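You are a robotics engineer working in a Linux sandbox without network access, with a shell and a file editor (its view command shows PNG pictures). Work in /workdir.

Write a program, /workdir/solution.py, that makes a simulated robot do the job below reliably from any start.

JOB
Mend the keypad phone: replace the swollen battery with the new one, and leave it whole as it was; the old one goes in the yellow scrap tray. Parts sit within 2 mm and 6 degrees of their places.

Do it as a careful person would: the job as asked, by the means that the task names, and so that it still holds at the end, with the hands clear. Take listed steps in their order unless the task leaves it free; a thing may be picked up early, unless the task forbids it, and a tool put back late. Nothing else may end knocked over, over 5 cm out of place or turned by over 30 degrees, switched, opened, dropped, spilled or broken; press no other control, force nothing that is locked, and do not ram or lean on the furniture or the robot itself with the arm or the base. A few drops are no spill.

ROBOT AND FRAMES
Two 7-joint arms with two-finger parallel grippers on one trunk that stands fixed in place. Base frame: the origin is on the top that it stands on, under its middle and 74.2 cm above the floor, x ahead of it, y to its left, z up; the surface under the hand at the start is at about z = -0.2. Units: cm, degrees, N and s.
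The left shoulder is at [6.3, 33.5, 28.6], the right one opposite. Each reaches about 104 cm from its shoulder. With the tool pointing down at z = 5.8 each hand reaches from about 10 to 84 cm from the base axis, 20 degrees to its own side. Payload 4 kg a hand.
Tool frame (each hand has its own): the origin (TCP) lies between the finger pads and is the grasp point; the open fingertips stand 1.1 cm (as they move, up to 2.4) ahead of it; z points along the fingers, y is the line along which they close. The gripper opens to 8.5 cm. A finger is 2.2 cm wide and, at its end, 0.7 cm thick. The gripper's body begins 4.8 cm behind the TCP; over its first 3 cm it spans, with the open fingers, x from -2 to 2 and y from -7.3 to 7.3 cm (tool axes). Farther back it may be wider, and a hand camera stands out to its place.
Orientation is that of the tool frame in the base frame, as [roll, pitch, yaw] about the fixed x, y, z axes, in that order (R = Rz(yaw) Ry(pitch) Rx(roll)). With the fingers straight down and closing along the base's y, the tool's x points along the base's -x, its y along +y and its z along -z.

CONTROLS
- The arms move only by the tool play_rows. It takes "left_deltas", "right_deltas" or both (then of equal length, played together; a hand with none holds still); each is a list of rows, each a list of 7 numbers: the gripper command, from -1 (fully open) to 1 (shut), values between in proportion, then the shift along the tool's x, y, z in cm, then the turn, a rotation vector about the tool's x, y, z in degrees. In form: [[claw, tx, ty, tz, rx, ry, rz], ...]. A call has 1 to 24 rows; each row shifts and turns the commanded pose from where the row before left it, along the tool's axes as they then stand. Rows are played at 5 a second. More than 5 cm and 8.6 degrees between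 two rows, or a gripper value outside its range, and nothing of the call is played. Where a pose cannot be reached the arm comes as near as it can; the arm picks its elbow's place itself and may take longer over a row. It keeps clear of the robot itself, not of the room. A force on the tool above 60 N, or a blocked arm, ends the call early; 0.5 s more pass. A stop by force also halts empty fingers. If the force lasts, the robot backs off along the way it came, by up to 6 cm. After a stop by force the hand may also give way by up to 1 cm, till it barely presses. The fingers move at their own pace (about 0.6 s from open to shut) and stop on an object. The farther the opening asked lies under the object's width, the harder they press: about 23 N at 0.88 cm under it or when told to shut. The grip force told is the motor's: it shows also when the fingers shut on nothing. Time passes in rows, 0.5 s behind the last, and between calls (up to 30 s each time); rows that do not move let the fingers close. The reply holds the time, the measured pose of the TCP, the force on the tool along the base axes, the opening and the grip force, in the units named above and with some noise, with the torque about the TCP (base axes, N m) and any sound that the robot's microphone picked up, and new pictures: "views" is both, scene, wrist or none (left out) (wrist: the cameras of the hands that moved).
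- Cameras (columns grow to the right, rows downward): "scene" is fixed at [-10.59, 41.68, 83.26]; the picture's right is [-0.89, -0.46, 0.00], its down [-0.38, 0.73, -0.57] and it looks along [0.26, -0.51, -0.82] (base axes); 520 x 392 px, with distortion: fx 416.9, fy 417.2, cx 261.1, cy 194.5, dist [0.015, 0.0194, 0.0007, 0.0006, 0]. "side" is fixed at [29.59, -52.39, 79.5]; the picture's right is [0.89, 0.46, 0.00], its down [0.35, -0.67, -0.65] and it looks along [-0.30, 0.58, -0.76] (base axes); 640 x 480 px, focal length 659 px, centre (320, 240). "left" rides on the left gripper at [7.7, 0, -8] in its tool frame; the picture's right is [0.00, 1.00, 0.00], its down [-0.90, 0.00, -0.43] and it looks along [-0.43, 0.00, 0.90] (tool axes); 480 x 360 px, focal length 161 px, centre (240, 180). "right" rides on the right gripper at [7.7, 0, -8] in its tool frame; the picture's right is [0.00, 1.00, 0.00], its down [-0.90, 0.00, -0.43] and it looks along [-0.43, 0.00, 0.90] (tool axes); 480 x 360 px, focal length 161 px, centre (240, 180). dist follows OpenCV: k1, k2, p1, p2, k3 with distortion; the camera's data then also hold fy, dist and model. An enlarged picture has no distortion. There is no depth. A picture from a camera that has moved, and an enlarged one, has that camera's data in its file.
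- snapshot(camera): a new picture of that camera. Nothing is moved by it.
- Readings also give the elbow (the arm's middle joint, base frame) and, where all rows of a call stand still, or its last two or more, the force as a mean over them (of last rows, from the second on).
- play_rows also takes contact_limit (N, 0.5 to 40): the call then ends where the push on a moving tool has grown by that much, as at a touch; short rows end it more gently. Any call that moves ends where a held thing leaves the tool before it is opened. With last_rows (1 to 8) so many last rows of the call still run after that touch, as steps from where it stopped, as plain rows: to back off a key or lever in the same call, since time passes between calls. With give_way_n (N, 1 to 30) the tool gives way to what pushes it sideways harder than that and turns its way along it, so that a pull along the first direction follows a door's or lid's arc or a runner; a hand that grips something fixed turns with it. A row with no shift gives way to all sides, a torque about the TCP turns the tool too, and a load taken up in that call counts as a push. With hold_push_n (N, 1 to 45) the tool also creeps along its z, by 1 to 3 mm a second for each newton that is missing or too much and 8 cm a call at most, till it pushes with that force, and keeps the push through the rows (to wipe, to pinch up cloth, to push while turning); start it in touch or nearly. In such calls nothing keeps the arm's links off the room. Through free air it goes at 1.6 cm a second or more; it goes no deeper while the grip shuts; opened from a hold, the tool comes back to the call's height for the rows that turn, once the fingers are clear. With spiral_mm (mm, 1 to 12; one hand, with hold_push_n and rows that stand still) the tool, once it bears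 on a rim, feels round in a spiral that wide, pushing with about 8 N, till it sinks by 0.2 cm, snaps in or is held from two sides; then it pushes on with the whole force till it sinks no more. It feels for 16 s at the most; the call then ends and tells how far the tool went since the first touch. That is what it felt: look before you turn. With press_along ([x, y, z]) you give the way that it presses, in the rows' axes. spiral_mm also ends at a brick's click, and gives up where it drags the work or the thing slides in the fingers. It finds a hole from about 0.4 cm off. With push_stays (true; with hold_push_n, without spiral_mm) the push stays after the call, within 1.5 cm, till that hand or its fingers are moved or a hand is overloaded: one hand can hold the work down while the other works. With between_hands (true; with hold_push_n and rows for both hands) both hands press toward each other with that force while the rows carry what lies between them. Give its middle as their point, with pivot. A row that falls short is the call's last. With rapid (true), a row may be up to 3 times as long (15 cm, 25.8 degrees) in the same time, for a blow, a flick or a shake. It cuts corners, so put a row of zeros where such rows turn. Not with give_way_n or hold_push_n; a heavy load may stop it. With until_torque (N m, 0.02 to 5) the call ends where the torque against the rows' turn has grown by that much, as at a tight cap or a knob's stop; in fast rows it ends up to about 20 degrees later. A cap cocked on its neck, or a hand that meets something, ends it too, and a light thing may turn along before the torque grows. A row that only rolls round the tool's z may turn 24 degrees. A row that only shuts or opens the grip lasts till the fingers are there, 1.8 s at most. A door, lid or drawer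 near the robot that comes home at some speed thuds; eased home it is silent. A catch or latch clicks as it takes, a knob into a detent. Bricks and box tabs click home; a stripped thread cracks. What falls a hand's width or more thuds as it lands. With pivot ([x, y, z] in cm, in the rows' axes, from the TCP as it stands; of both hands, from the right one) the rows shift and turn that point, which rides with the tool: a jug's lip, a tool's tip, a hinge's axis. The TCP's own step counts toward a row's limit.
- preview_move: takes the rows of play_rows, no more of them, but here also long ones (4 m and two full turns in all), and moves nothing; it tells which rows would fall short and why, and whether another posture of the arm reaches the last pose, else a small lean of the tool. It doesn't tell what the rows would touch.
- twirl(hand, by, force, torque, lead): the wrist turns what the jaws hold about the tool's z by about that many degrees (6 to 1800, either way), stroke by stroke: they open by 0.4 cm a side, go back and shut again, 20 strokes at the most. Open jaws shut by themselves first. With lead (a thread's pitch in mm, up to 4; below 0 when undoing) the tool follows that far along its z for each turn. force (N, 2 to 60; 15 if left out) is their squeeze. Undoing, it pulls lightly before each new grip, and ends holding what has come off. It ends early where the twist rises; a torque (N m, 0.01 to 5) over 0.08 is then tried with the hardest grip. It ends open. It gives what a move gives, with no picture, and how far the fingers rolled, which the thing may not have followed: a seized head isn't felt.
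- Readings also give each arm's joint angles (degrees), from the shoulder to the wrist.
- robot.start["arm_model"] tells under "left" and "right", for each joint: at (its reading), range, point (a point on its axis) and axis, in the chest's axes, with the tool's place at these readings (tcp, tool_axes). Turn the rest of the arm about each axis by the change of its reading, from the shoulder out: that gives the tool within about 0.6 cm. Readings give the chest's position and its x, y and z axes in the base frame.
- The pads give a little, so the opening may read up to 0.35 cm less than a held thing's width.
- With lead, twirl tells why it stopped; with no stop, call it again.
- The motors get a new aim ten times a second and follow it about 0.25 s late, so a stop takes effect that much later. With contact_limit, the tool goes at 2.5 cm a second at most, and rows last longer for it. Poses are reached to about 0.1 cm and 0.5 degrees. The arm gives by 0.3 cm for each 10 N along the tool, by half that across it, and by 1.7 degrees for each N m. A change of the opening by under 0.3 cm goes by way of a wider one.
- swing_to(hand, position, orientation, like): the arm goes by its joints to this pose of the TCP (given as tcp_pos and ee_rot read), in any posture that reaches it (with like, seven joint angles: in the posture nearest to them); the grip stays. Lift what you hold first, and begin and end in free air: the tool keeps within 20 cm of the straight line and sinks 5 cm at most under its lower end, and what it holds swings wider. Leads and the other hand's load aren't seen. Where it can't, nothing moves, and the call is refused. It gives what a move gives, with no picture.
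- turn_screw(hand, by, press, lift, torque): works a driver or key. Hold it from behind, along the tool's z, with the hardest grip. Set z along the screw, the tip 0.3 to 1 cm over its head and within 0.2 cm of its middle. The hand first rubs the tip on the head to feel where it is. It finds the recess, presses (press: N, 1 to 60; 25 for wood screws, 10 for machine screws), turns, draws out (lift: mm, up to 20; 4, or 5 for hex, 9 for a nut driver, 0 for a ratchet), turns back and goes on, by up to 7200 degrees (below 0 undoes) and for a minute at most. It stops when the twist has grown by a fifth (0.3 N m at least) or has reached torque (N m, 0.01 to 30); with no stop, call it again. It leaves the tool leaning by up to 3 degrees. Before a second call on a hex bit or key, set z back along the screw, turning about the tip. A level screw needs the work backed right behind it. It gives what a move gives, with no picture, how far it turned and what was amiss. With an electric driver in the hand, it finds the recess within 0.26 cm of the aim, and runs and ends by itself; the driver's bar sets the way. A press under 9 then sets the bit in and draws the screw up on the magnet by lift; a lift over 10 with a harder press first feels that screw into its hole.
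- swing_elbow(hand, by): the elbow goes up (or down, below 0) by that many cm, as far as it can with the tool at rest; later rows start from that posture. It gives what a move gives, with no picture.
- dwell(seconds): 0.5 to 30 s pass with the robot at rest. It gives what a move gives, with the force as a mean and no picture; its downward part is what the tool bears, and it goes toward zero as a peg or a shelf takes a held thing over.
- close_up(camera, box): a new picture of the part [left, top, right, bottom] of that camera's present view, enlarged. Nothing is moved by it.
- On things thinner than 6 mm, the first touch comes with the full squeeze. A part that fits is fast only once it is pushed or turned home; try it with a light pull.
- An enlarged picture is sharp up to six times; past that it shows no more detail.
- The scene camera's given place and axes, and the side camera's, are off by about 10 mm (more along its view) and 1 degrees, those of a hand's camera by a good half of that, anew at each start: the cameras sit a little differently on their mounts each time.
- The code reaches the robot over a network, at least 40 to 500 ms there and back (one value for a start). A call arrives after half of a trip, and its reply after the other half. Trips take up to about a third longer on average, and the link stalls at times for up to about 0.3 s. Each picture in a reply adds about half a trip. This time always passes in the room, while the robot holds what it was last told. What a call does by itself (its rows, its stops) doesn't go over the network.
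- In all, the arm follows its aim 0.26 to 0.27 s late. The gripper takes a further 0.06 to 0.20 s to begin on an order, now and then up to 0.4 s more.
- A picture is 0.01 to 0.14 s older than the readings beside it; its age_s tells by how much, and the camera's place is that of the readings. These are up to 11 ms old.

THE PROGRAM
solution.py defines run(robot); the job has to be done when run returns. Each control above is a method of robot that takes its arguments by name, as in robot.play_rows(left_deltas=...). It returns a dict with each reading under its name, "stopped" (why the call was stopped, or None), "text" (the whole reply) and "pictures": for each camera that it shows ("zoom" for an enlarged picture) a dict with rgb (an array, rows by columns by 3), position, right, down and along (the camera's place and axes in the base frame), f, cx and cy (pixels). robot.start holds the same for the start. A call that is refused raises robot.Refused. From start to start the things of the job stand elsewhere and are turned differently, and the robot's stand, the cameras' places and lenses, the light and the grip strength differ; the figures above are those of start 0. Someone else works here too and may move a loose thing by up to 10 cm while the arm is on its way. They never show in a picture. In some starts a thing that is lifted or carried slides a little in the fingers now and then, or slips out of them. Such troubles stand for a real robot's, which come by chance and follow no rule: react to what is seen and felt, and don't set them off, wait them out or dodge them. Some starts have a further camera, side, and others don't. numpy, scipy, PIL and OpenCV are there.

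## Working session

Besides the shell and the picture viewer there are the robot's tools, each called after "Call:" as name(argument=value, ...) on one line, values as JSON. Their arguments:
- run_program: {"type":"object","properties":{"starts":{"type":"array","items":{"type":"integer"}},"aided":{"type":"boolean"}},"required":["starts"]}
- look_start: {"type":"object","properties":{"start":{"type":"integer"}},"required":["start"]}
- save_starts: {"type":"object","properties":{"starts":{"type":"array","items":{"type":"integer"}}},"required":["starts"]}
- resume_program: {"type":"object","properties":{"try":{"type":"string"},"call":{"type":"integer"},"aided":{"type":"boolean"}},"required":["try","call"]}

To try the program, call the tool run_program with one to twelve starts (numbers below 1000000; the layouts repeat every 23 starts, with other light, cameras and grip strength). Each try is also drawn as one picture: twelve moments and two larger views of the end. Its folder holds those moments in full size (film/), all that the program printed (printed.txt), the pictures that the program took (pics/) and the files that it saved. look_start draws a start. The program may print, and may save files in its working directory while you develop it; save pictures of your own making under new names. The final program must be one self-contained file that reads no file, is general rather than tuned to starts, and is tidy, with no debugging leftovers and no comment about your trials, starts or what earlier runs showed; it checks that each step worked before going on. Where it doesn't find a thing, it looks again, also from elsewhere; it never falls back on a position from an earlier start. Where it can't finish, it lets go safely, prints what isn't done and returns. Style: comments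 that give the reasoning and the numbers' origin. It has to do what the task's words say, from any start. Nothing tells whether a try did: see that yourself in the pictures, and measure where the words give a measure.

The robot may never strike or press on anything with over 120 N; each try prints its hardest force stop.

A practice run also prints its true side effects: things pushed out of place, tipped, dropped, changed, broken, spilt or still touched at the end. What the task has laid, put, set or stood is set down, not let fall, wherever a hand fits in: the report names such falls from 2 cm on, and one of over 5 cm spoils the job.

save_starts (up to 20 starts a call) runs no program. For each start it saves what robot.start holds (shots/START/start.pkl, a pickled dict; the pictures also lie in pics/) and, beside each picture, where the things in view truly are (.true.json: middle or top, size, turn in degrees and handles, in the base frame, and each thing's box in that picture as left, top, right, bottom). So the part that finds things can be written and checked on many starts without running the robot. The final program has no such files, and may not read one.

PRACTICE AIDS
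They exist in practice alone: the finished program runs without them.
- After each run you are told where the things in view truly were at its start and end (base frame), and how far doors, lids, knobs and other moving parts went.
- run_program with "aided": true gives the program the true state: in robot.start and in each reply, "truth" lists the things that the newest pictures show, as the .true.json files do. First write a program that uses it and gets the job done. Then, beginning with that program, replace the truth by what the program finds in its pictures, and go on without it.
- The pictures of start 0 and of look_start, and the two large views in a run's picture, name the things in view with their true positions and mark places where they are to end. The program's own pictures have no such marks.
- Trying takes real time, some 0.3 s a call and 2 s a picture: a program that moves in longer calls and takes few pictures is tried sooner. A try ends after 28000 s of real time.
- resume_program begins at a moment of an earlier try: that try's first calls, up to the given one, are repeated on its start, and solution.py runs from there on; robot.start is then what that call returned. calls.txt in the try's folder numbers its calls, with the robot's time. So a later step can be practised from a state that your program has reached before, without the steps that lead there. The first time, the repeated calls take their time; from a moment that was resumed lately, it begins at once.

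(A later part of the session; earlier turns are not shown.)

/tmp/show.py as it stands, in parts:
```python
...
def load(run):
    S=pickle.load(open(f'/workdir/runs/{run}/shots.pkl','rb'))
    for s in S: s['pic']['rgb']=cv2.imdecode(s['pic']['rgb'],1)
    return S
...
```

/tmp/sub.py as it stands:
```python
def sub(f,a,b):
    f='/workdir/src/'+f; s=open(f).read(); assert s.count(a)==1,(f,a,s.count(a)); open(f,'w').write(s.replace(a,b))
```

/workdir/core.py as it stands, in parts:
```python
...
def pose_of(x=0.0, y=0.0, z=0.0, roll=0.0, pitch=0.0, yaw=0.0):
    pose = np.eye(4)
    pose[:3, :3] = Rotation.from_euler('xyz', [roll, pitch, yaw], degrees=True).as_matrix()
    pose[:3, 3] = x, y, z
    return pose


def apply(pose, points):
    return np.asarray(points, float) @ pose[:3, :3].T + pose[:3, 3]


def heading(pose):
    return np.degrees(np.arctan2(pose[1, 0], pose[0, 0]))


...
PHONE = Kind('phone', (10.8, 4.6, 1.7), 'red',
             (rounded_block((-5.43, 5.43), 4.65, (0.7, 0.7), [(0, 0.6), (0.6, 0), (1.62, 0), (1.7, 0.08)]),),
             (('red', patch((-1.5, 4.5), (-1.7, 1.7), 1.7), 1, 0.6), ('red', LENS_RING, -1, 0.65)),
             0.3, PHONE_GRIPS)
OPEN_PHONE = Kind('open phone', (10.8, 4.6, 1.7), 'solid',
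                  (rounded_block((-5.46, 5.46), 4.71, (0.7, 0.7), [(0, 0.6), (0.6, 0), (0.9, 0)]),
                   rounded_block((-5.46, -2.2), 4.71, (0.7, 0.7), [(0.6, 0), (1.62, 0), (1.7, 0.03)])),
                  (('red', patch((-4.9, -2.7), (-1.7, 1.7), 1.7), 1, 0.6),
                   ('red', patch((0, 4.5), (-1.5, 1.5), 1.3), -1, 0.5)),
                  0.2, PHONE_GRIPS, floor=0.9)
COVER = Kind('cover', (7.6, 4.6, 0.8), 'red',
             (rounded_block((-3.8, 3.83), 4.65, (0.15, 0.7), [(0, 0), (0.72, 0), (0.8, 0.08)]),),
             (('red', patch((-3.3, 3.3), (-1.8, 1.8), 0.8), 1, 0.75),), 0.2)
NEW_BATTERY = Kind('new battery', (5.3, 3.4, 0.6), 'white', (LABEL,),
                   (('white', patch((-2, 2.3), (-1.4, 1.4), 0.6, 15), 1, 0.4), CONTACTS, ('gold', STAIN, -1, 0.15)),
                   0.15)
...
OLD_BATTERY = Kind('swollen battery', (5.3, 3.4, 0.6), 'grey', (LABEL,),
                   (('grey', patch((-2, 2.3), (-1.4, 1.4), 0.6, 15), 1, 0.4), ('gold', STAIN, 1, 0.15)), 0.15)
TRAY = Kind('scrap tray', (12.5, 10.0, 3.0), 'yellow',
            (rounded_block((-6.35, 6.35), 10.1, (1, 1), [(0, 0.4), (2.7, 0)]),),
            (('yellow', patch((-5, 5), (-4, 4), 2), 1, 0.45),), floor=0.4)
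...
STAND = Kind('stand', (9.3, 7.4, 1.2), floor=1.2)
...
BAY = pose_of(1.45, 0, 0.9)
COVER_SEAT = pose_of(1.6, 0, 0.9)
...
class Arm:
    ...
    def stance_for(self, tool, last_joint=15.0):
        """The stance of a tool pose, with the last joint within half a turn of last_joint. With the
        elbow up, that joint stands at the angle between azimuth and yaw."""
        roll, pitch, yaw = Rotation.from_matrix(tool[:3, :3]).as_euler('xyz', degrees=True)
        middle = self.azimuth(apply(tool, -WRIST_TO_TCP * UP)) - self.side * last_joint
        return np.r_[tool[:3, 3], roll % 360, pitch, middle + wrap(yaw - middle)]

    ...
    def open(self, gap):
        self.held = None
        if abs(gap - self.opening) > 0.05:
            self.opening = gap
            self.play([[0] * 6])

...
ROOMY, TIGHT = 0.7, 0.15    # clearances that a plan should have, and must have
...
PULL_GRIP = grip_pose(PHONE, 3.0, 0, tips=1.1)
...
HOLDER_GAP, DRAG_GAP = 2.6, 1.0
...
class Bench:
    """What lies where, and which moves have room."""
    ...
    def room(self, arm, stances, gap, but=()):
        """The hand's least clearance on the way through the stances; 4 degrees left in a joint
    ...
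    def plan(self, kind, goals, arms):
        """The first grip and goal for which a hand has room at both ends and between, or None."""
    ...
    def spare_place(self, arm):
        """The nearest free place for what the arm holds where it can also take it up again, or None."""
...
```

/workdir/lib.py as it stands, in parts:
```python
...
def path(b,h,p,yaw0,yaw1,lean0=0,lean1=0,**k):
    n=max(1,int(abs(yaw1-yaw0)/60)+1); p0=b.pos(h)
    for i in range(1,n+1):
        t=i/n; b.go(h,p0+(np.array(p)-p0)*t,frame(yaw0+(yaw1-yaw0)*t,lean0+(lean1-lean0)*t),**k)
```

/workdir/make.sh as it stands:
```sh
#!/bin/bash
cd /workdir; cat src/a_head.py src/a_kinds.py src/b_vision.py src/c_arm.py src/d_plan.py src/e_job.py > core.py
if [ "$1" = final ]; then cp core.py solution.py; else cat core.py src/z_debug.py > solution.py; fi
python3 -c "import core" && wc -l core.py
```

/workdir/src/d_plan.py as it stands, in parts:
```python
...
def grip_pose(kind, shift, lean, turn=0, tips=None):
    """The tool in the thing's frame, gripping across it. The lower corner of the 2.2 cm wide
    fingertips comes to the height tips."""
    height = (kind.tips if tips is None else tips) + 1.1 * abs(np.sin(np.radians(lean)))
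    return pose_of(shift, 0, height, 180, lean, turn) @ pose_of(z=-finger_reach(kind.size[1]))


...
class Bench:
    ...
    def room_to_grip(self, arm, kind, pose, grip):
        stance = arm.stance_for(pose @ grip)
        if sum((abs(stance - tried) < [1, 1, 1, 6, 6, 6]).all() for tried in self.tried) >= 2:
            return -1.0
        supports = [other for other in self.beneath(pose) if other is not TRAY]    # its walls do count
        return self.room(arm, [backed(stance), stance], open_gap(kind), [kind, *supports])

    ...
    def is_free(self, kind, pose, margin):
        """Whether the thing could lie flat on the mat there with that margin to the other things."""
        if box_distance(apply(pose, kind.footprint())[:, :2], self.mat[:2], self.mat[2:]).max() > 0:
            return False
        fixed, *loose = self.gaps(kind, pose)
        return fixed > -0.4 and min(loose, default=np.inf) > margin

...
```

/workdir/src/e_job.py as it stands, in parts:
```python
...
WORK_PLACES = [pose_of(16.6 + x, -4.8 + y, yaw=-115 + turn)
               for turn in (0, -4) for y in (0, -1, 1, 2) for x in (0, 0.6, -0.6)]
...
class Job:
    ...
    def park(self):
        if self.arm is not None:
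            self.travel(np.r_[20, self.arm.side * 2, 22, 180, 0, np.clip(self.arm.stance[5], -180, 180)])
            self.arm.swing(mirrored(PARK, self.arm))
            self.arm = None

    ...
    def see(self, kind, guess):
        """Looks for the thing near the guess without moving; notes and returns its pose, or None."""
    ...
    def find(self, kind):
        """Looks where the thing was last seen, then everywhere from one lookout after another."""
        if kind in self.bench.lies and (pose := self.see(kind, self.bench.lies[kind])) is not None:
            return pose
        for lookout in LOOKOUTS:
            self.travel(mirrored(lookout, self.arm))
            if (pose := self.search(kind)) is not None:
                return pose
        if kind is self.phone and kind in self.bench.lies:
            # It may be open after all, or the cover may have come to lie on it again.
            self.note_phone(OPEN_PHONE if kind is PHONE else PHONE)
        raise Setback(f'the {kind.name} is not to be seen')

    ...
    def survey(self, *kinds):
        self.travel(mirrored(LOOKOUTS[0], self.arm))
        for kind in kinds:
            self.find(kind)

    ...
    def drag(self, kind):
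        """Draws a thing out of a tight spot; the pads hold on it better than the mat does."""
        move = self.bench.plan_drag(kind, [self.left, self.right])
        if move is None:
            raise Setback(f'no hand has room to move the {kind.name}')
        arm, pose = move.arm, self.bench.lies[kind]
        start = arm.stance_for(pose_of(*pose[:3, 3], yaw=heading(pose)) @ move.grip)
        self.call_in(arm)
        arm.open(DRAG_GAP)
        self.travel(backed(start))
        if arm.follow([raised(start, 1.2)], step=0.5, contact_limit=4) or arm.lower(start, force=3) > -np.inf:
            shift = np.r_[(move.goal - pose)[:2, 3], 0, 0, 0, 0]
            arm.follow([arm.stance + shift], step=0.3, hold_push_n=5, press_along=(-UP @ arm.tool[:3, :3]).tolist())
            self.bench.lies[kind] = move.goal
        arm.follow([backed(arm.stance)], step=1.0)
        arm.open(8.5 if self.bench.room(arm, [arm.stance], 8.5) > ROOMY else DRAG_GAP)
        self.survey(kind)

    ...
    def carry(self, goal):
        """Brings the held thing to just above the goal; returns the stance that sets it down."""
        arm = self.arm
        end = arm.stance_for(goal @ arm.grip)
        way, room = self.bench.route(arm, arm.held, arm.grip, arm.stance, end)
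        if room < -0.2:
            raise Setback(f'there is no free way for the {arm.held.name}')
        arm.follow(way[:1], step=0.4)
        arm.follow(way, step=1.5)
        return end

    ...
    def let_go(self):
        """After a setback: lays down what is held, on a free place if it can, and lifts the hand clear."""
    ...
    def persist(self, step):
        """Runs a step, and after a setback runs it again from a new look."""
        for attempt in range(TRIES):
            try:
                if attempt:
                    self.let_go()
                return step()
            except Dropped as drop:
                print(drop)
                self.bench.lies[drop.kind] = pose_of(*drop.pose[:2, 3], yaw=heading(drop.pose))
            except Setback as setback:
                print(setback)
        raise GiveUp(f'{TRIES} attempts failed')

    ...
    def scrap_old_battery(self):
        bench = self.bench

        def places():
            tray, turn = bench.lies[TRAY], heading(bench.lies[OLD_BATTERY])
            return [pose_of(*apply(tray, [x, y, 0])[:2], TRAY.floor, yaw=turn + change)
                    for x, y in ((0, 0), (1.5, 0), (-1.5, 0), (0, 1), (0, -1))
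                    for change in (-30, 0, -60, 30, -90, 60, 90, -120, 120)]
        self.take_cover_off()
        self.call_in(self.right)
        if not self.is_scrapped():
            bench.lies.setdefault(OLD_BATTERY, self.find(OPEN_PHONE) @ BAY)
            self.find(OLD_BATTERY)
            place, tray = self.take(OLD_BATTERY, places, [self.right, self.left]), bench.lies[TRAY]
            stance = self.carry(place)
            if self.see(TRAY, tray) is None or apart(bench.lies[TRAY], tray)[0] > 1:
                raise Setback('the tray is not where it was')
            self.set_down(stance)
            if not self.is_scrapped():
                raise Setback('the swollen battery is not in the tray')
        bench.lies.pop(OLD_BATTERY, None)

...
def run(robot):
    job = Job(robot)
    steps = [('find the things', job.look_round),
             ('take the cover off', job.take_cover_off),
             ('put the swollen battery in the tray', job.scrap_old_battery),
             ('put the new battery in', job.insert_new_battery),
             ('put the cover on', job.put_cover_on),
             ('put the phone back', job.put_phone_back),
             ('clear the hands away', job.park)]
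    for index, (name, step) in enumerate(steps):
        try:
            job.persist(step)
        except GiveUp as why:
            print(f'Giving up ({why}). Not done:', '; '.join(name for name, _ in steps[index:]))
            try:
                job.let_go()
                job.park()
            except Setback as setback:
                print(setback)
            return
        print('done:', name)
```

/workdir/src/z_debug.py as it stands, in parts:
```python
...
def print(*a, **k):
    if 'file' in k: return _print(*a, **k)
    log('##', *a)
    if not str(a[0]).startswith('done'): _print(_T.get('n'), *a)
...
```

```bash
cd /workdir; cat > /tmp/s.py <<'E'
import sys; sys.path.insert(0,'/tmp')
from sub import sub
sub('e_job.py',"        arm.open(8.5 if self.bench.room(arm, [arm.stance], 8.5) > ROOMY else DRAG_GAP)\n","")
sub('e_job.py',"if kind is self.phone and kind in self.bench.lies:","if kind is self.phone and kind in self.bench.lies and not self.mended:")
sub('e_job.py',"""            bench.lies.setdefault(OLD_BATTERY, self.find(OPEN_PHONE) @ BAY)
""","""            if OLD_BATTERY not in bench.lies:
                bench.lies[OLD_BATTERY] = self.find(OPEN_PHONE) @ BAY
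""")
sub('e_job.py',"""                if attempt:
                    self.let_go()
""","""                if attempt and self.arm is not None:
                    self.let_go()
                    self.survey()
                    for kind, pose in list(self.bench.lies.items()):
                        if kind is not STAND:
                            self.see(kind, pose)
""")
sub('e_job.py',"""        arm = self.arm
        if arm is None:
            return
        if arm.held:""","""        arm = self.arm
        if arm.held:""")
sub('e_job.py',"""                job.let_go()
                job.park()
""","""                if job.arm is not None:
                    job.let_go()
                    job.park()
""")
E
python3 /tmp/s.py; ./make.sh
cat > /tmp/p.py <<'E'
import sys,json,time; sys.path.insert(0,'/workdir')
from core import *
import core,pickle
np.set_printoptions(precision=1,suppress=True,linewidth=200)
class R: pass
def d(m): return m and (m.arm.name[0],m.grip[:3,3],Rotation.from_matrix(m.grip[:3,:3]).as_euler('xyz',degrees=True)[1:],m.goal[:2,3],round(heading(m.goal)))
def setup(s,xmax=22.6):
    R.start=pickle.load(open(f'/workdir/shots/{s}/start.pkl','rb')); job=Job(R); T={}
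    for c in('scene','side','left','right'):
        t=json.load(open(f'/workdir/shots/{s}/pics/000_{c}.true.json')); t=t if isinstance(t,list) else t.get('things',t)
        for x in t: T[x['name']]=x
    b=job.bench=Bench((-2.8,-27.8,xmax,28)); ph=T['red keypad phone']; tr=T.get('scrap') or dict(top=T['yellow scrap tray']['centre'],yaw=T['yellow scrap tray']['yaw']) if ('scrap' in T or 'yellow scrap tray' in T) else dict(top=[9.2,18.5],yaw=-116)
    b.lies={PHONE:pose_of(*ph['centre'][:2],yaw=ph['yaw']),TRAY:pose_of(*tr['top'][:2],yaw=tr['yaw']),NEW_BATTERY:pose_of(12.5,-17,1.2,yaw=-90),STAND:pose_of(12.5,-17,yaw=-90)}
    return job,b
class Fake(Arm):
    tool=None; stance=None
def holding(job,kind,pose,grip):
    a=Fake.__new__(Fake); a.__dict__.update(job.right.__dict__); a.held,a.grip,a.tool=kind,grip,pose@grip; a.stance=a.stance_for(a.tool); return a
if __name__=='__main__':
  for s in range(int(sys.argv[1]),23,2):
    job,b=setup(s)
    b.lies[OPEN_PHONE]=WORK_PLACES[0]; del b.lies[PHONE]; t0=time.time()
    place=b.spare_place(holding(job,COVER,WORK_PLACES[0]@COVER_SEAT,np.linalg.inv(COVER_SEAT)@PULL_GRIP))
    print(s,'tray',b.lies[TRAY][:2,3],'cover',place is not None and (place[:2,3],round(heading(place))),'%.1fs'%(time.time()-t0),end=' ')
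    b.lies[COVER]=place; m=b.plan(COVER,[WORK_PLACES[0]@COVER_SEAT],[job.right,job.left]); print('back',m and m.arm.name[0],end=' ')
    b.lies[OLD_BATTERY]=WORK_PLACES[0]@BAY; tray=b.lies[TRAY]
    m=b.plan(OLD_BATTERY,[pose_of(*apply(tray, [x, y, 0])[:2], TRAY.floor, yaw=-115 + change) for x, y in ((0, 0), (1.5, 0), (-1.5, 0), (0, 1), (0, -1)) for change in (-30, 0, -60, 30, -90, 60, 90, -120, 120)],[job.right,job.left]); print('scrap',m and (m.arm.name[0],round(heading(m.goal))),end=' ')
    del b.lies[OLD_BATTERY]; m=b.plan(NEW_BATTERY,[WORK_PLACES[0]@BAY],[job.left,job.right]); print('new',m and m.arm.name[0],flush=True)
E
(python3 /tmp/p.py 0 > /tmp/o0 & python3 /tmp/p.py 1 > /tmp/o1; wait); cat /tmp/o0 /tmp/o1 | sort -n
```

```text
1312 core.py
0 tray [ 5.  14.7] cover (array([16.2,  7.2]), -115) 2.8s back r scrap ('r', -115) new l
1 tray [10.1 16.2] cover (array([17.2,  6.2]), -175) 3.7s back r scrap ('r', -145) new l
2 tray [13.3 14. ] cover (array([ 2.2, 15.2]), -115) 10.5s back r scrap ('r', -145) new l
3 tray [ 9.6 18.7] cover (array([16.2,  7.2]), -115) 3.0s back r scrap ('r', -145) new l
4 tray [ 4.8 13.8] cover (array([16.2,  7.2]), -115) 2.6s back r scrap ('r', -145) new l
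5 tray [ 4.8 14.5] cover (array([16.2,  7.2]), -115) 2.8s back r scrap ('r', -145) new l
6 tray [ 3.5 15.5] cover (array([16.2,  7.2]), -115) 2.6s back r scrap ('r', -145) new l
7 tray [ 2.7 14.1] cover (array([16.2,  7.2]), -115) 2.3s back r scrap ('r', -145) new l
8 tray [ 9.2 18.5] cover (array([16.2,  7.2]), -115) 2.7s back r scrap ('r', -145) new l
9 tray [ 8.6 13.8] cover (array([17.2, 23.2]), -55) 11.6s back r scrap ('r', -145) new l
10 tray [10.5 16.1] cover (array([ 1.2, 21.2]), -115) 15.2s back r scrap ('r', -145) new l
11 tray [10.1 14.7] cover (array([ 0.2, 19.2]), -85) 14.0s back r scrap ('r', -145) new l
12 tray [ 8.7 14.6] cover (array([18.2,  7.2]), -115) 17.0s back r scrap ('r', -145) new l
13 tray [ 9.2 14.7] cover (array([18.2, 22.2]), -115) 12.7s back r scrap ('r', -145) new l
14 tray [ 3.9 17.9] cover (array([16.2,  7.2]), -115) 3.1s back r scrap ('r', -145) new l
15 tray [13.4 17.3] cover (array([16.2,  6.2]), -175) 4.8s back r scrap ('r', -145) new l
16 tray [13.5 13.3] cover (array([ 2.2, 13.2]), -145) 11.8s back r scrap ('r', -145) new l
17 tray [ 8.7 17.2] cover (array([17.2,  7.2]), -115) 2.9s back r scrap ('r', -145) new l
18 tray [ 6.8 17.1] cover (array([16.2,  7.2]), -115) 3.0s back r scrap ('r', -145) new l
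19 tray [ 8.3 14.2] cover (array([18.2,  7.2]), -115) 3.0s back r scrap ('r', -145) new l
20 tray [ 8.5 19.1] cover (array([16.2,  7.2]), -115) 3.2s back r scrap ('r', -145) new l
21 tray [ 7.3 14.2] cover (array([16.2,  7.2]), -115) 2.9s back r scrap ('r', -145) new l
22 tray [ 7.6 15.3] cover (array([16.2,  7.2]), -115) 2.8s back r scrap ('r', -145) new l
```

```bash
cd /workdir; cat > /tmp/q.py <<'E'
import sys; sys.path.insert(0,'/tmp')
from p import *
for s in (11,16):
    job,b=setup(s); b.lies[OPEN_PHONE]=WORK_PLACES[0]; del b.lies[PHONE]
    arm=holding(job,COVER,WORK_PLACES[0]@COVER_SEAT,np.linalg.inv(COVER_SEAT)@PULL_GRIP); again=grip_pose(COVER,0,0,0)
    print('layout',s)
    for x in np.arange(22,5,-1.):
        row=''
        for y in np.arange(12,-20,-1.):
            best=(-9,0)
            for yaw in range(-180,180,15):
                p=pose_of(x,y,yaw=yaw)
                if b.is_free(COVER,p,0.5):
                    r=min(b.room_to_grip(arm,COVER,p,again),b.room_to_grip(arm,COVER,p,arm.grip)); best=max(best,(r,yaw))
            row+='    .' if best[0]==-9 else '    -' if best[0]<0 else '%2d%3d'%(min(9,best[0]*10),best[1]//15)
        print('%2d'%x,row)
E
python3 /tmp/q.py
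```

```text
layout 11
22     .    .    .    .    .    .    .    .    .    .    .    .    .    .    .    .    .    .    .    .    .    .    .    .    .    .    .    .    .    .    .    .
21     .    .    .    .    .    .    .    .    .    .    .    .    .    .    .    .    .    .    .    .    .    .    .    .    .    .    .    .    .    .    .    .
20     -    -    -    -    -    -    -    -    .    .    .    .    .    .    .    .    .    .    .    .    .    .    .    .    .    -    -    -    -    -    -    -
19     - 0 -7 2 -7 2  6 3  6 3  6 3  6    -    .    .    .    .    .    .    .    .    .    .    .    .    .    .    .    .    .    .    .    .    .    .    .    .
18     -    -    -    -    - 0  3 9 11 8  9    -    .    .    .    .    .    .    .    .    .    .    .    .    .    .    .    .    .    .    .    .    .    .    .
17     .    .    .    .    -    -    -    -    -    .    .    .    .    .    .    .    .    .    .    .    .    .    .    .    .    .    .    .    .    .    .    .
16     .    .    .    .    .    .    .    -    -    .    .    .    .    .    .    .    .    .    .    .    .    .    .    .    .    .    .    .    .    .    .    .
15     .    .    .    .    .    .    .    -    -    .    .    .    .    .    .    .    .    .    .    .    .    .    .    .    .    .    .    .    .    .    .    .
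14     .    .    .    .    .    .    .    .    -    -    -    .    .    .    .    .    .    .    .    .    .    .    .    .    .    .    .    .    .    .    .    .
13     .    .    .    .    .    .    .    .    -    -    -    -    .    .    .    .    .    .    .    .    .    .    .    .    .    .    .    .    .    .    .    .
12     .    .    .    .    .    .    .    .    - 5  0 2 -1    -    -    -    .    .    .    .    .    .    .    .    .    .    .    .    .    .    .    .    .    .
11     .    .    .    .    .    .    .    -    - 2  0 2  0 2  0    -    -    -    -    .    .    .    .    .    .    .    .    .    .    .    .    .    .    .    .
10     .    .    .    .    .    .    .    -    -    -    -    -    -    -    -    -    -    -    -    .    .    .    .    .    .    .    .    .    .    .    .    .
 9     .    .    .    .    .    .    .    -    -    -    -    -    -    -    -    -    -    -    -    -    -    .    .    .    .    .    .    .    .    .    .    .
 8     .    .    .    .    .    .    .    .    -    -    -    -    -    -    -    -    -    - 0 -4    -    -    -    .    .    .    .    .    .    .    .    .    .
 7     .    .    .    .    .    .    .    .    -    .    .    .    .    .    .    .    -    -    -    -    -    -    -    .    .    .    .    .    .    .    .    .
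 6     .    .    .    .    .    .    .    .    .    .    .    .    .    .    .    .    .    -    -    -    -    -    -    -    .    .    .    .    .    .    .    .
layout 16
22     .    .    .    .    .    .    .    .    .    .    .    .    .    .    .    .    .    .    .    .    .    .    .    .    .    .    .    .    .    .    .    .
21     .    .    .    .    .    .    .    .    .    .    .    .    .    .    .    .    .    .    .    .    .    .    .    .    .    .    .    .    .    .    .    .
20     .    .    .    .    .    .    .    .    .    .    .    .    .    .    .    .    .    .    .    .    .    .    .    .    .    -    -    -    -    -    -    -
19     .    .    .    .    .    .    .    .    .    .    .    .    .    .    .    .    .    .    .    .    .    .    .    .    .    .    .    .    .    .    .    .
18     .    .    .    .    .    .    .    .    -    .    .    .    .    .    .    .    .    .    .    .    .    .    .    .    .    .    .    .    .    .    .    .
17     .    .    .    .    .    .    .    .    -    .    .    .    .    .    .    .    .    .    .    .    .    .    .    .    .    .    .    .    .    .    .    .
16     .    .    .    .    .    .    .    .    -    .    .    .    .    .    .    .    .    .    .    .    .    .    .    .    .    .    .    .    .    .    .    .
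15     .    .    .    .    .    .    .    .    -    .    .    .    .    .    .    .    .    .    .    .    .    .    .    .    .    .    .    .    .    .    .    .
14     .    .    .    .    .    .    .    .    -    .    -    .    .    .    .    .    .    .    .    .    .    .    .    .    .    .    .    .    .    .    .    .
13     .    .    .    .    .    .    .    .    -    -    -    -    .    .    .    .    .    .    .    .    .    .    .    .    .    .    .    .    .    .    .    .
12     .    .    .    .    .    .    .    .    -    - 2 -1    -    -    -    .    .    .    .    .    .    .    .    .    .    .    .    .    .    .    .    .    .
11     .    .    .    .    .    .    .    .    -    - 2  0 2  0    -    -    -    -    .    .    .    .    .    .    .    .    .    .    .    .    .    .    .    .
10     .    .    .    .    .    .    .    .    -    -    -    -    -    -    -    -    -    -    -    .    .    .    .    .    .    .    .    .    .    .    .    .
 9     .    .    .    .    .    .    .    .    -    -    -    -    -    -    -    -    -    -    -    -    -    .    .    .    .    .    .    .    .    .    .    .
 8     .    .    .    .    .    .    .    .    -    -    -    -    -    -    -    -    -    - 0 -4    -    -    -    .    .    .    .    .    .    .    .    .    .
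 7     .    .    .    .    .    .    .    .    -    .    .    .    .    .    .    .    -    -    -    -    -    -    -    .    .    .    .    .    .    .    .    .
 6     .    .    .    .    .    .    -    -    .    .    .    .    .    .    .    .    .    -    -    -    -    -    -    -    .    .    .    .    .    .    .    .
```

Call:
run_program(starts=[62,74,57,58,54,64,65,66,67,68], aided=true)

```text
start 62: the program ran to its end; ended at 399 s after 204 calls; force stops 0; side effects: none; picture: runs/031_start62/film.png
truly, at the start (base frame, cm): red keypad phone middle [15.2, -5.5, 0.9], turned -95.0 degrees; new battery middle [12.5, -17.0, 1.5], turned -90.0 degrees; battery cover middle [15.0, -7.1, 1.3], turned -95.0 degrees; scrap top [13.5, 13.3, 0.4], turned -87.0 degrees; leaflet middle [33.6, 4.9, 13.1], turned -93.0 degrees; enamel mug middle [37.0, -31.0, 3.8], turned -125.0 degrees; bench supply middle [12.9, -51.5, 6.6], turned -90.0 degrees; yellow scrap tray middle [13.5, 13.3, 1.5], turned -87.0 degrees
truly, at the end (base frame, cm): red keypad phone middle [15.3, -5.6, 0.9], turned -95.0 degrees; new battery middle [15.2, -7.1, 1.2], turned -95.0 degrees; battery cover middle [15.2, -7.2, 1.3], turned -95.0 degrees; swollen battery middle [13.6, 13.4, 0.7], turned -144.0 degrees; scrap top [13.5, 13.3, 0.4], turned -87.0 degrees; enamel mug middle [37.0, -31.0, 3.8], turned -125.0 degrees; bench supply middle [12.9, -51.5, 6.6], turned -90.0 degrees; sticky notes middle [35.0, 48.0, 0.3], turned -73.0 degrees; leaflet middle [33.6, 4.9, 13.1], turned -93.0 degrees; yellow scrap tray middle [13.5, 13.3, 1.5], turned -87.0 degrees; back shell middle [4.2, 57.5, 1.4], turned -90.0 degrees; red plug middle [-5.5, -47.0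, 0.3], turned 0.0 degrees
cpu 33 looks 51 elbow 28

start 74: the program ran to its end; ended at 798 s after 381 calls; force stops 0; side effects: none; picture: runs/031_start74/film.png
truly, at the start (base frame, cm): red keypad phone middle [9.9, -0.4, 0.9], turned -93.0 degrees; new battery middle [12.5, -17.0, 1.5], turned -90.0 degrees; battery cover middle [9.8, -2.0, 1.3], turned -93.0 degrees; scrap top [4.8, 14.5, 0.4], turned -104.0 degrees; leaflet middle [34.8, 2.5, 13.1], turned -89.0 degrees; enamel mug middle [37.0, -31.0, 3.8], turned -125.0 degrees; bench supply middle [12.9, -51.5, 6.6], turned -90.0 degrees
truly, at the end (base frame, cm): red keypad phone middle [12.8, -0.1, 0.9], turned -99.0 degrees; new battery middle [12.5, -1.5, 1.2], turned -99.0 degrees; battery cover middle [15.9, -4.5, 1.1], turned -66.0 degrees; swollen battery middle [4.7, 14.6, 0.7], turned -146.0 degrees; scrap top [4.8, 14.5, 0.4], turned -104.0 degrees; enamel mug middle [37.0, -31.0, 3.8], turned -125.0 degrees; bench supply middle [12.9, -51.5, 6.6], turned -90.0 degrees; sticky notes middle [35.0, 48.0, 0.3], turned -73.0 degrees; leaflet middle [34.8, 2.5, 13.1], turned -89.0 degrees; yellow scrap tray middle [4.8, 14.5, 1.5], turned -104.0 degrees; back shell middle [4.2, 57.5, 1.4], turned -90.0 degrees; red plug middle [-5.5, -47.0, 0.3], turned 0.0 degrees
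159 the fingers met something beside the cover
213 the phone did not come down on a flat place
231 the fingers closed to 3.67 cm, not on the phone
245 the fingers closed to 3.85 cm, not on the phone
260 the fingers closed to 3.63 cm, not on the phone
329 the phone could not be taken up
379 the phone could not be taken up
379 Giving up (6 attempts failed). Not done: put the phone back; clear the hands away
cpu 169 looks 119 elbow 28

start 57: the program ran to its end; ended at 382 s after 209 calls; force stops 0; side effects: none; picture: runs/031_start57/film.png
truly, at the start (base frame, cm): red keypad phone middle [14.9, -1.2, 0.9], turned -100.0 degrees; new battery middle [12.5, -17.0, 1.5], turned -90.0 degrees; battery cover middle [14.7, -2.8, 1.3], turned -100.0 degrees; scrap top [10.1, 14.7, 0.4], turned -100.0 degrees; enamel mug middle [37.0, -31.0, 3.8], turned -125.0 degrees; leaflet middle [34.4, 0.8, 13.1], turned -89.0 degrees; bench supply middle [12.9, -51.5, 6.6], turned -90.0 degrees; yellow scrap tray middle [10.1, 14.7, 1.5], turned -100.0 degrees
truly, at the end (base frame, cm): red keypad phone middle [14.8, -1.2, 0.9], turned -100.0 degrees; new battery middle [14.5, -2.7, 1.2], turned -100.0 degrees; battery cover middle [14.5, -2.8, 1.3], turned -100.0 degrees; swollen battery middle [9.9, 14.8, 0.7], turned -146.0 degrees; scrap top [10.1, 14.7, 0.4], turned -100.0 degrees; enamel mug middle [37.0, -31.0, 3.8], turned -125.0 degrees; bench supply middle [12.9, -51.5, 6.6], turned -90.0 degrees; sticky notes middle [35.0, 48.0, 0.3], turned -73.0 degrees; yellow scrap tray middle [10.1, 14.7, 1.5], turned -100.0 degrees; leaflet middle [34.4, 0.8, 13.1], turned -89.0 degrees; back shell middle [4.2, 57.5, 1.4], turned -90.0 degrees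; red plug middle [-5.5, -47.0, 0.3], turned 0.0 degrees
cpu 36 looks 51 elbow 28

start 58: the program ran to its end; ended at 408 s after 205 calls; force stops 0; side effects: none; picture: runs/031_start58/film.png
truly, at the start (base frame, cm): red keypad phone middle [11.1, -4.3, 0.9], turned -106.0 degrees; new battery middle [12.5, -17.0, 1.5], turned -90.0 degrees; battery cover middle [10.7, -5.8, 1.3], turned -106.0 degrees; scrap top [8.7, 14.6, 0.4], turned -91.0 degrees; leaflet middle [34.8, 0.2, 13.1], turned -90.0 degrees; enamel mug middle [37.0, -31.0, 3.8], turned -125.0 degrees; bench supply middle [12.9, -51.5, 6.6], turned -90.0 degrees
truly, at the end (base frame, cm): red keypad phone middle [11.0, -4.3, 0.9], turned -107.0 degrees; new battery middle [10.6, -5.7, 1.2], turned -107.0 degrees; battery cover middle [10.6, -5.8, 1.3], turned -107.0 degrees; swollen battery middle [8.7, 14.7, 0.7], turned -145.0 degrees; scrap top [8.7, 14.6, 0.4], turned -91.0 degrees; enamel mug middle [37.0, -31.0, 3.8], turned -125.0 degrees; bench supply middle [12.9, -51.5, 6.6], turned -90.0 degrees; sticky notes middle [35.0, 48.0, 0.3], turned -73.0 degrees; yellow scrap tray middle [8.7, 14.6, 1.5], turned -91.0 degrees; leaflet middle [34.8, 0.2, 13.1], turned -90.0 degrees; red plug middle [-5.5, -47.0, 0.3], turned 0.0 degrees
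cpu 26 looks 51 elbow 28

start 54: the program ran to its end; ended at 374 s after 217 calls; force stops 0; side effects: none; picture: runs/031_start54/film.png
truly, at the start (base frame, cm): red keypad phone middle [11.8, -4.9, 0.9], turned -97.0 degrees; new battery middle [12.5, -17.0, 1.5], turned -90.0 degrees; battery cover middle [11.6, -6.5, 1.3], turned -97.0 degrees; scrap top [9.2, 18.5, 0.4], turned -116.0 degrees; leaflet middle [33.2, 3.6, 13.1], turned -89.0 degrees; enamel mug middle [37.0, -31.0, 3.8], turned -125.0 degrees; bench supply middle [12.9, -51.5, 6.6], turned -90.0 degrees
truly, at the end (base frame, cm): red keypad phone middle [11.7, -4.8, 0.9], turned -97.0 degrees; new battery middle [11.6, -6.3, 1.2], turned -97.0 degrees; battery cover middle [11.5, -6.4, 1.3], turned -97.0 degrees; swollen battery middle [9.1, 18.6, 0.7], turned -146.0 degrees; scrap top [9.2, 18.5, 0.4], turned -116.0 degrees; enamel mug middle [37.0, -31.0, 3.8], turned -125.0 degrees; bench supply middle [12.9, -51.5, 6.6], turned -90.0 degrees; sticky notes middle [35.0, 48.0, 0.3], turned -73.0 degrees; yellow scrap tray middle [9.2, 18.5, 1.5], turned -116.0 degrees; leaflet middle [33.2, 3.6, 13.1], turned -89.0 degrees; back shell middle [4.2, 57.5, 1.4], turned -90.0 degrees; red plug middle [-5.5, -47.0, 0.3], turned 0.0 degrees
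158 the cover slipped out of the fingers
cpu 27 looks 57 elbow 28

start 64: the program ran to its end; ended at 511 s after 261 calls; force stops 0; side effects: none; picture: runs/031_start64/film.png
truly, at the start (base frame, cm): red keypad phone middle [12.1, 1.7, 0.9], turned -117.0 degrees; new battery middle [12.5, -17.0, 1.5], turned -90.0 degrees; battery cover middle [11.3, 0.2, 1.3], turned -117.0 degrees; scrap top [6.8, 17.1, 0.4], turned -78.0 degrees; leaflet middle [34.4, -0.5, 13.1], turned -88.0 degrees; enamel mug middle [37.0, -31.0, 3.8], turned -125.0 degrees; sticky notes middle [35.0, 48.0, 0.3], turned -73.0 degrees
truly, at the end (base frame, cm): red keypad phone middle [17.3, -5.6, 0.9], turned -93.0 degrees; new battery middle [12.5, -17.0, 1.5], turned -90.0 degrees; battery cover middle [13.4, -1.8, 1.2], turned -109.0 degrees; swollen battery middle [14.1, 8.3, 0.3], turned -97.0 degrees; scrap top [6.8, 17.1, 0.4], turned -78.0 degrees; enamel mug middle [37.0, -31.0, 3.8], turned -125.0 degrees; bench supply middle [12.9, -51.5, 6.6], turned -90.0 degrees; sticky notes middle [35.0, 48.0, 0.3], turned -73.0 degrees; yellow scrap tray middle [6.8, 17.1, 1.5], turned -78.0 degrees; leaflet middle [34.4, -0.5, 13.1], turned -88.0 degrees; back shell middle [4.2, 57.5, 1.4], turned -90.0 degrees; red plug middle [-5.5, -47.0, 0.3], turned 0.0 degrees
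88 the cover did not come down on a flat place
132 the fingers met something beside the swollen battery
149 the fingers met something beside the swollen battery
187 the fingers met something beside the swollen battery
205 the fingers met something beside the swollen battery
247 the swollen battery slipped out of the fingers
259 no hand has room to move the swollen battery
259 Giving up (6 attempts failed). Not done: put the swollen battery in the tray; put the new battery in; put the cover on; put the phone back; clear the hands away
cpu 48 looks 83 elbow 28

start 65: the program ran to its end; ended at 419 s after 206 calls; force stops 0; side effects: none; picture: runs/031_start65/film.png
truly, at the start (base frame, cm): red keypad phone middle [14.2, -2.7, 0.9], turned -111.0 degrees; new battery middle [12.5, -16.9, 1.5], turned -92.0 degrees; battery cover middle [13.6, -4.2, 1.3], turned -111.0 degrees; scrap top [8.3, 14.2, 0.4], turned -57.0 degrees; leaflet middle [34.1, 5.1, 13.1], turned -88.0 degrees; enamel mug middle [37.0, -31.0, 3.8], turned -125.0 degrees; yellow scrap tray middle [8.3, 14.2, 1.5], turned -57.0 degrees; bench supply middle [12.9, -51.5, 6.6], turned -90.0 degrees
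truly, at the end (base frame, cm): red keypad phone middle [14.1, -2.7, 0.9], turned -112.0 degrees; new battery middle [13.6, -4.1, 1.2], turned -112.0 degrees; battery cover middle [13.5, -4.2, 1.3], turned -112.0 degrees; swollen battery middle [8.2, 14.5, 0.7], turned -146.0 degrees; scrap top [8.3, 14.2, 0.4], turned -57.0 degrees; enamel mug middle [37.0, -31.0, 3.8], turned -125.0 degrees; bench supply middle [12.9, -51.5, 6.6], turned -90.0 degrees; sticky notes middle [35.0, 48.0, 0.3], turned -73.0 degrees; leaflet middle [34.1, 5.1, 13.1], turned -88.0 degrees; yellow scrap tray middle [8.3, 14.2, 1.5], turned -57.0 degrees; back shell middle [4.2, 57.5, 1.4], turned -90.0 degrees; red plug middle [-5.5, -47.0, 0.3], turned 0.0 degrees
cpu 29 looks 51 elbow 29

start 66: the program ran to its end; ended at 487 s after 205 calls; force stops 0; side effects: none; picture: runs/031_start66/film.png
truly, at the start (base frame, cm): red keypad phone middle [15.2, 4.5, 0.9], turned -72.0 degrees; new battery middle [12.5, -17.0, 1.5], turned -90.0 degrees; battery cover middle [15.7, 3.0, 1.3], turned -72.0 degrees; scrap top [8.5, 19.1, 0.4], turned -93.0 degrees; leaflet middle [34.2, 8.2, 13.1], turned -89.0 degrees; enamel mug middle [37.0, -31.0, 3.8], turned -125.0 degrees; sticky notes middle [35.0, 48.0, 0.3], turned -73.0 degrees; yellow scrap tray middle [8.5, 19.1, 1.5], turned -93.0 degrees
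truly, at the end (base frame, cm): red keypad phone middle [16.9, -4.7, 0.9], turned -114.0 degrees; new battery middle [12.5, -17.0, 1.5], turned -90.0 degrees; battery cover middle [16.3, 7.2, 0.4], turned -115.0 degrees; swollen battery middle [16.5, -3.8, 1.7], turned -115.0 degrees; scrap top [8.5, 19.1, 0.4], turned -93.0 degrees; enamel mug middle [37.0, -31.0, 3.8], turned -125.0 degrees; bench supply middle [12.9, -51.5, 6.6], turned -90.0 degrees; sticky notes middle [35.0, 48.0, 0.3], turned -73.0 degrees; leaflet middle [34.2, 8.2, 13.1], turned -89.0 degrees; yellow scrap tray middle [8.5, 19.1, 1.5], turned -93.0 degrees; back shell middle [4.2, 57.5, 1.4], turned -90.0 degrees; red plug middle [-5.5, -47.0, 0.3], turned 0.0 degrees
103 the swollen battery slipped out of the fingers
122 there is no free way for the swollen battery
142 there is no free way for the swollen battery
162 there is no free way for the swollen battery
181 there is no free way for the swollen battery
200 there is no free way for the swollen battery
200 Giving up (6 attempts failed). Not done: put the swollen battery in the tray; put the new battery in; put the cover on; put the phone back; clear the hands away
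cpu 373 looks 76 elbow 28

start 67: the program ran to its end; ended at 343 s after 201 calls; force stops 0; side effects: none; picture: runs/031_start67/film.png
truly, at the start (base frame, cm): red keypad phone middle [18.9, 2.3, 0.9], turned -86.0 degrees; new battery middle [12.5, -17.0, 1.5], turned -90.0 degrees; battery cover middle [19.0, 0.7, 1.3], turned -86.0 degrees; scrap top [7.3, 14.2, 0.4], turned -108.0 degrees; leaflet middle [34.7, 0.7, 13.1], turned -91.0 degrees; enamel mug middle [37.0, -31.0, 3.8], turned -125.0 degrees; yellow scrap tray middle [7.3, 14.2, 1.5], turned -108.0 degrees
truly, at the end (base frame, cm): red keypad phone middle [18.9, 2.3, 0.9], turned -85.0 degrees; new battery middle [19.0, 0.8, 1.2], turned -84.0 degrees; battery cover middle [19.0, 0.7, 1.3], turned -85.0 degrees; swollen battery middle [7.3, 14.4, 0.7], turned -146.0 degrees; scrap top [7.3, 14.2, 0.4], turned -108.0 degrees; enamel mug middle [37.0, -31.0, 3.8], turned -125.0 degrees; bench supply middle [12.9, -51.5, 6.6], turned -90.0 degrees; sticky notes middle [35.0, 48.0, 0.3], turned -73.0 degrees; yellow scrap tray middle [7.3, 14.2, 1.5], turned -108.0 degrees; leaflet middle [34.7, 0.7, 13.1], turned -91.0 degrees; red plug middle [-5.5, -47.0, 0.3], turned 0.0 degrees
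cpu 25 looks 51 elbow 28

start 68: the program ran to its end; ended at 446 s after 205 calls; force stops 0; side effects: none; picture: runs/031_start68/film.png
truly, at the start (base frame, cm): red keypad phone middle [19.2, -1.8, 0.9], turned -90.0 degrees; new battery middle [12.5, -17.0, 1.5], turned -90.0 degrees; battery cover middle [19.2, -3.4, 1.3], turned -90.0 degrees; scrap top [7.6, 15.3, 0.4], turned -113.0 degrees; leaflet middle [34.3, 4.0, 13.1], turned -88.0 degrees; enamel mug middle [37.0, -31.0, 3.8], turned -125.0 degrees
truly, at the end (base frame, cm): red keypad phone middle [19.2, -1.8, 0.9], turned -90.0 degrees; new battery middle [19.2, -3.3, 1.2], turned -89.0 degrees; battery cover middle [19.2, -3.4, 1.3], turned -90.0 degrees; swollen battery middle [7.6, 15.4, 0.7], turned -145.0 degrees; scrap top [7.6, 15.3, 0.4], turned -113.0 degrees; enamel mug middle [37.0, -31.0, 3.8], turned -125.0 degrees; bench supply middle [12.9, -51.5, 6.6], turned -90.0 degrees; sticky notes middle [35.0, 48.0, 0.3], turned -73.0 degrees; leaflet middle [34.3, 4.0, 13.1], turned -88.0 degrees; yellow scrap tray middle [7.6, 15.3, 1.5], turned -113.0 degrees; back shell middle [4.2, 57.5, 1.4], turned -90.0 degrees; red plug middle [-5.5, -47.0, 0.3], turned 0.0 degrees
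cpu 27 looks 51 elbow 28
```

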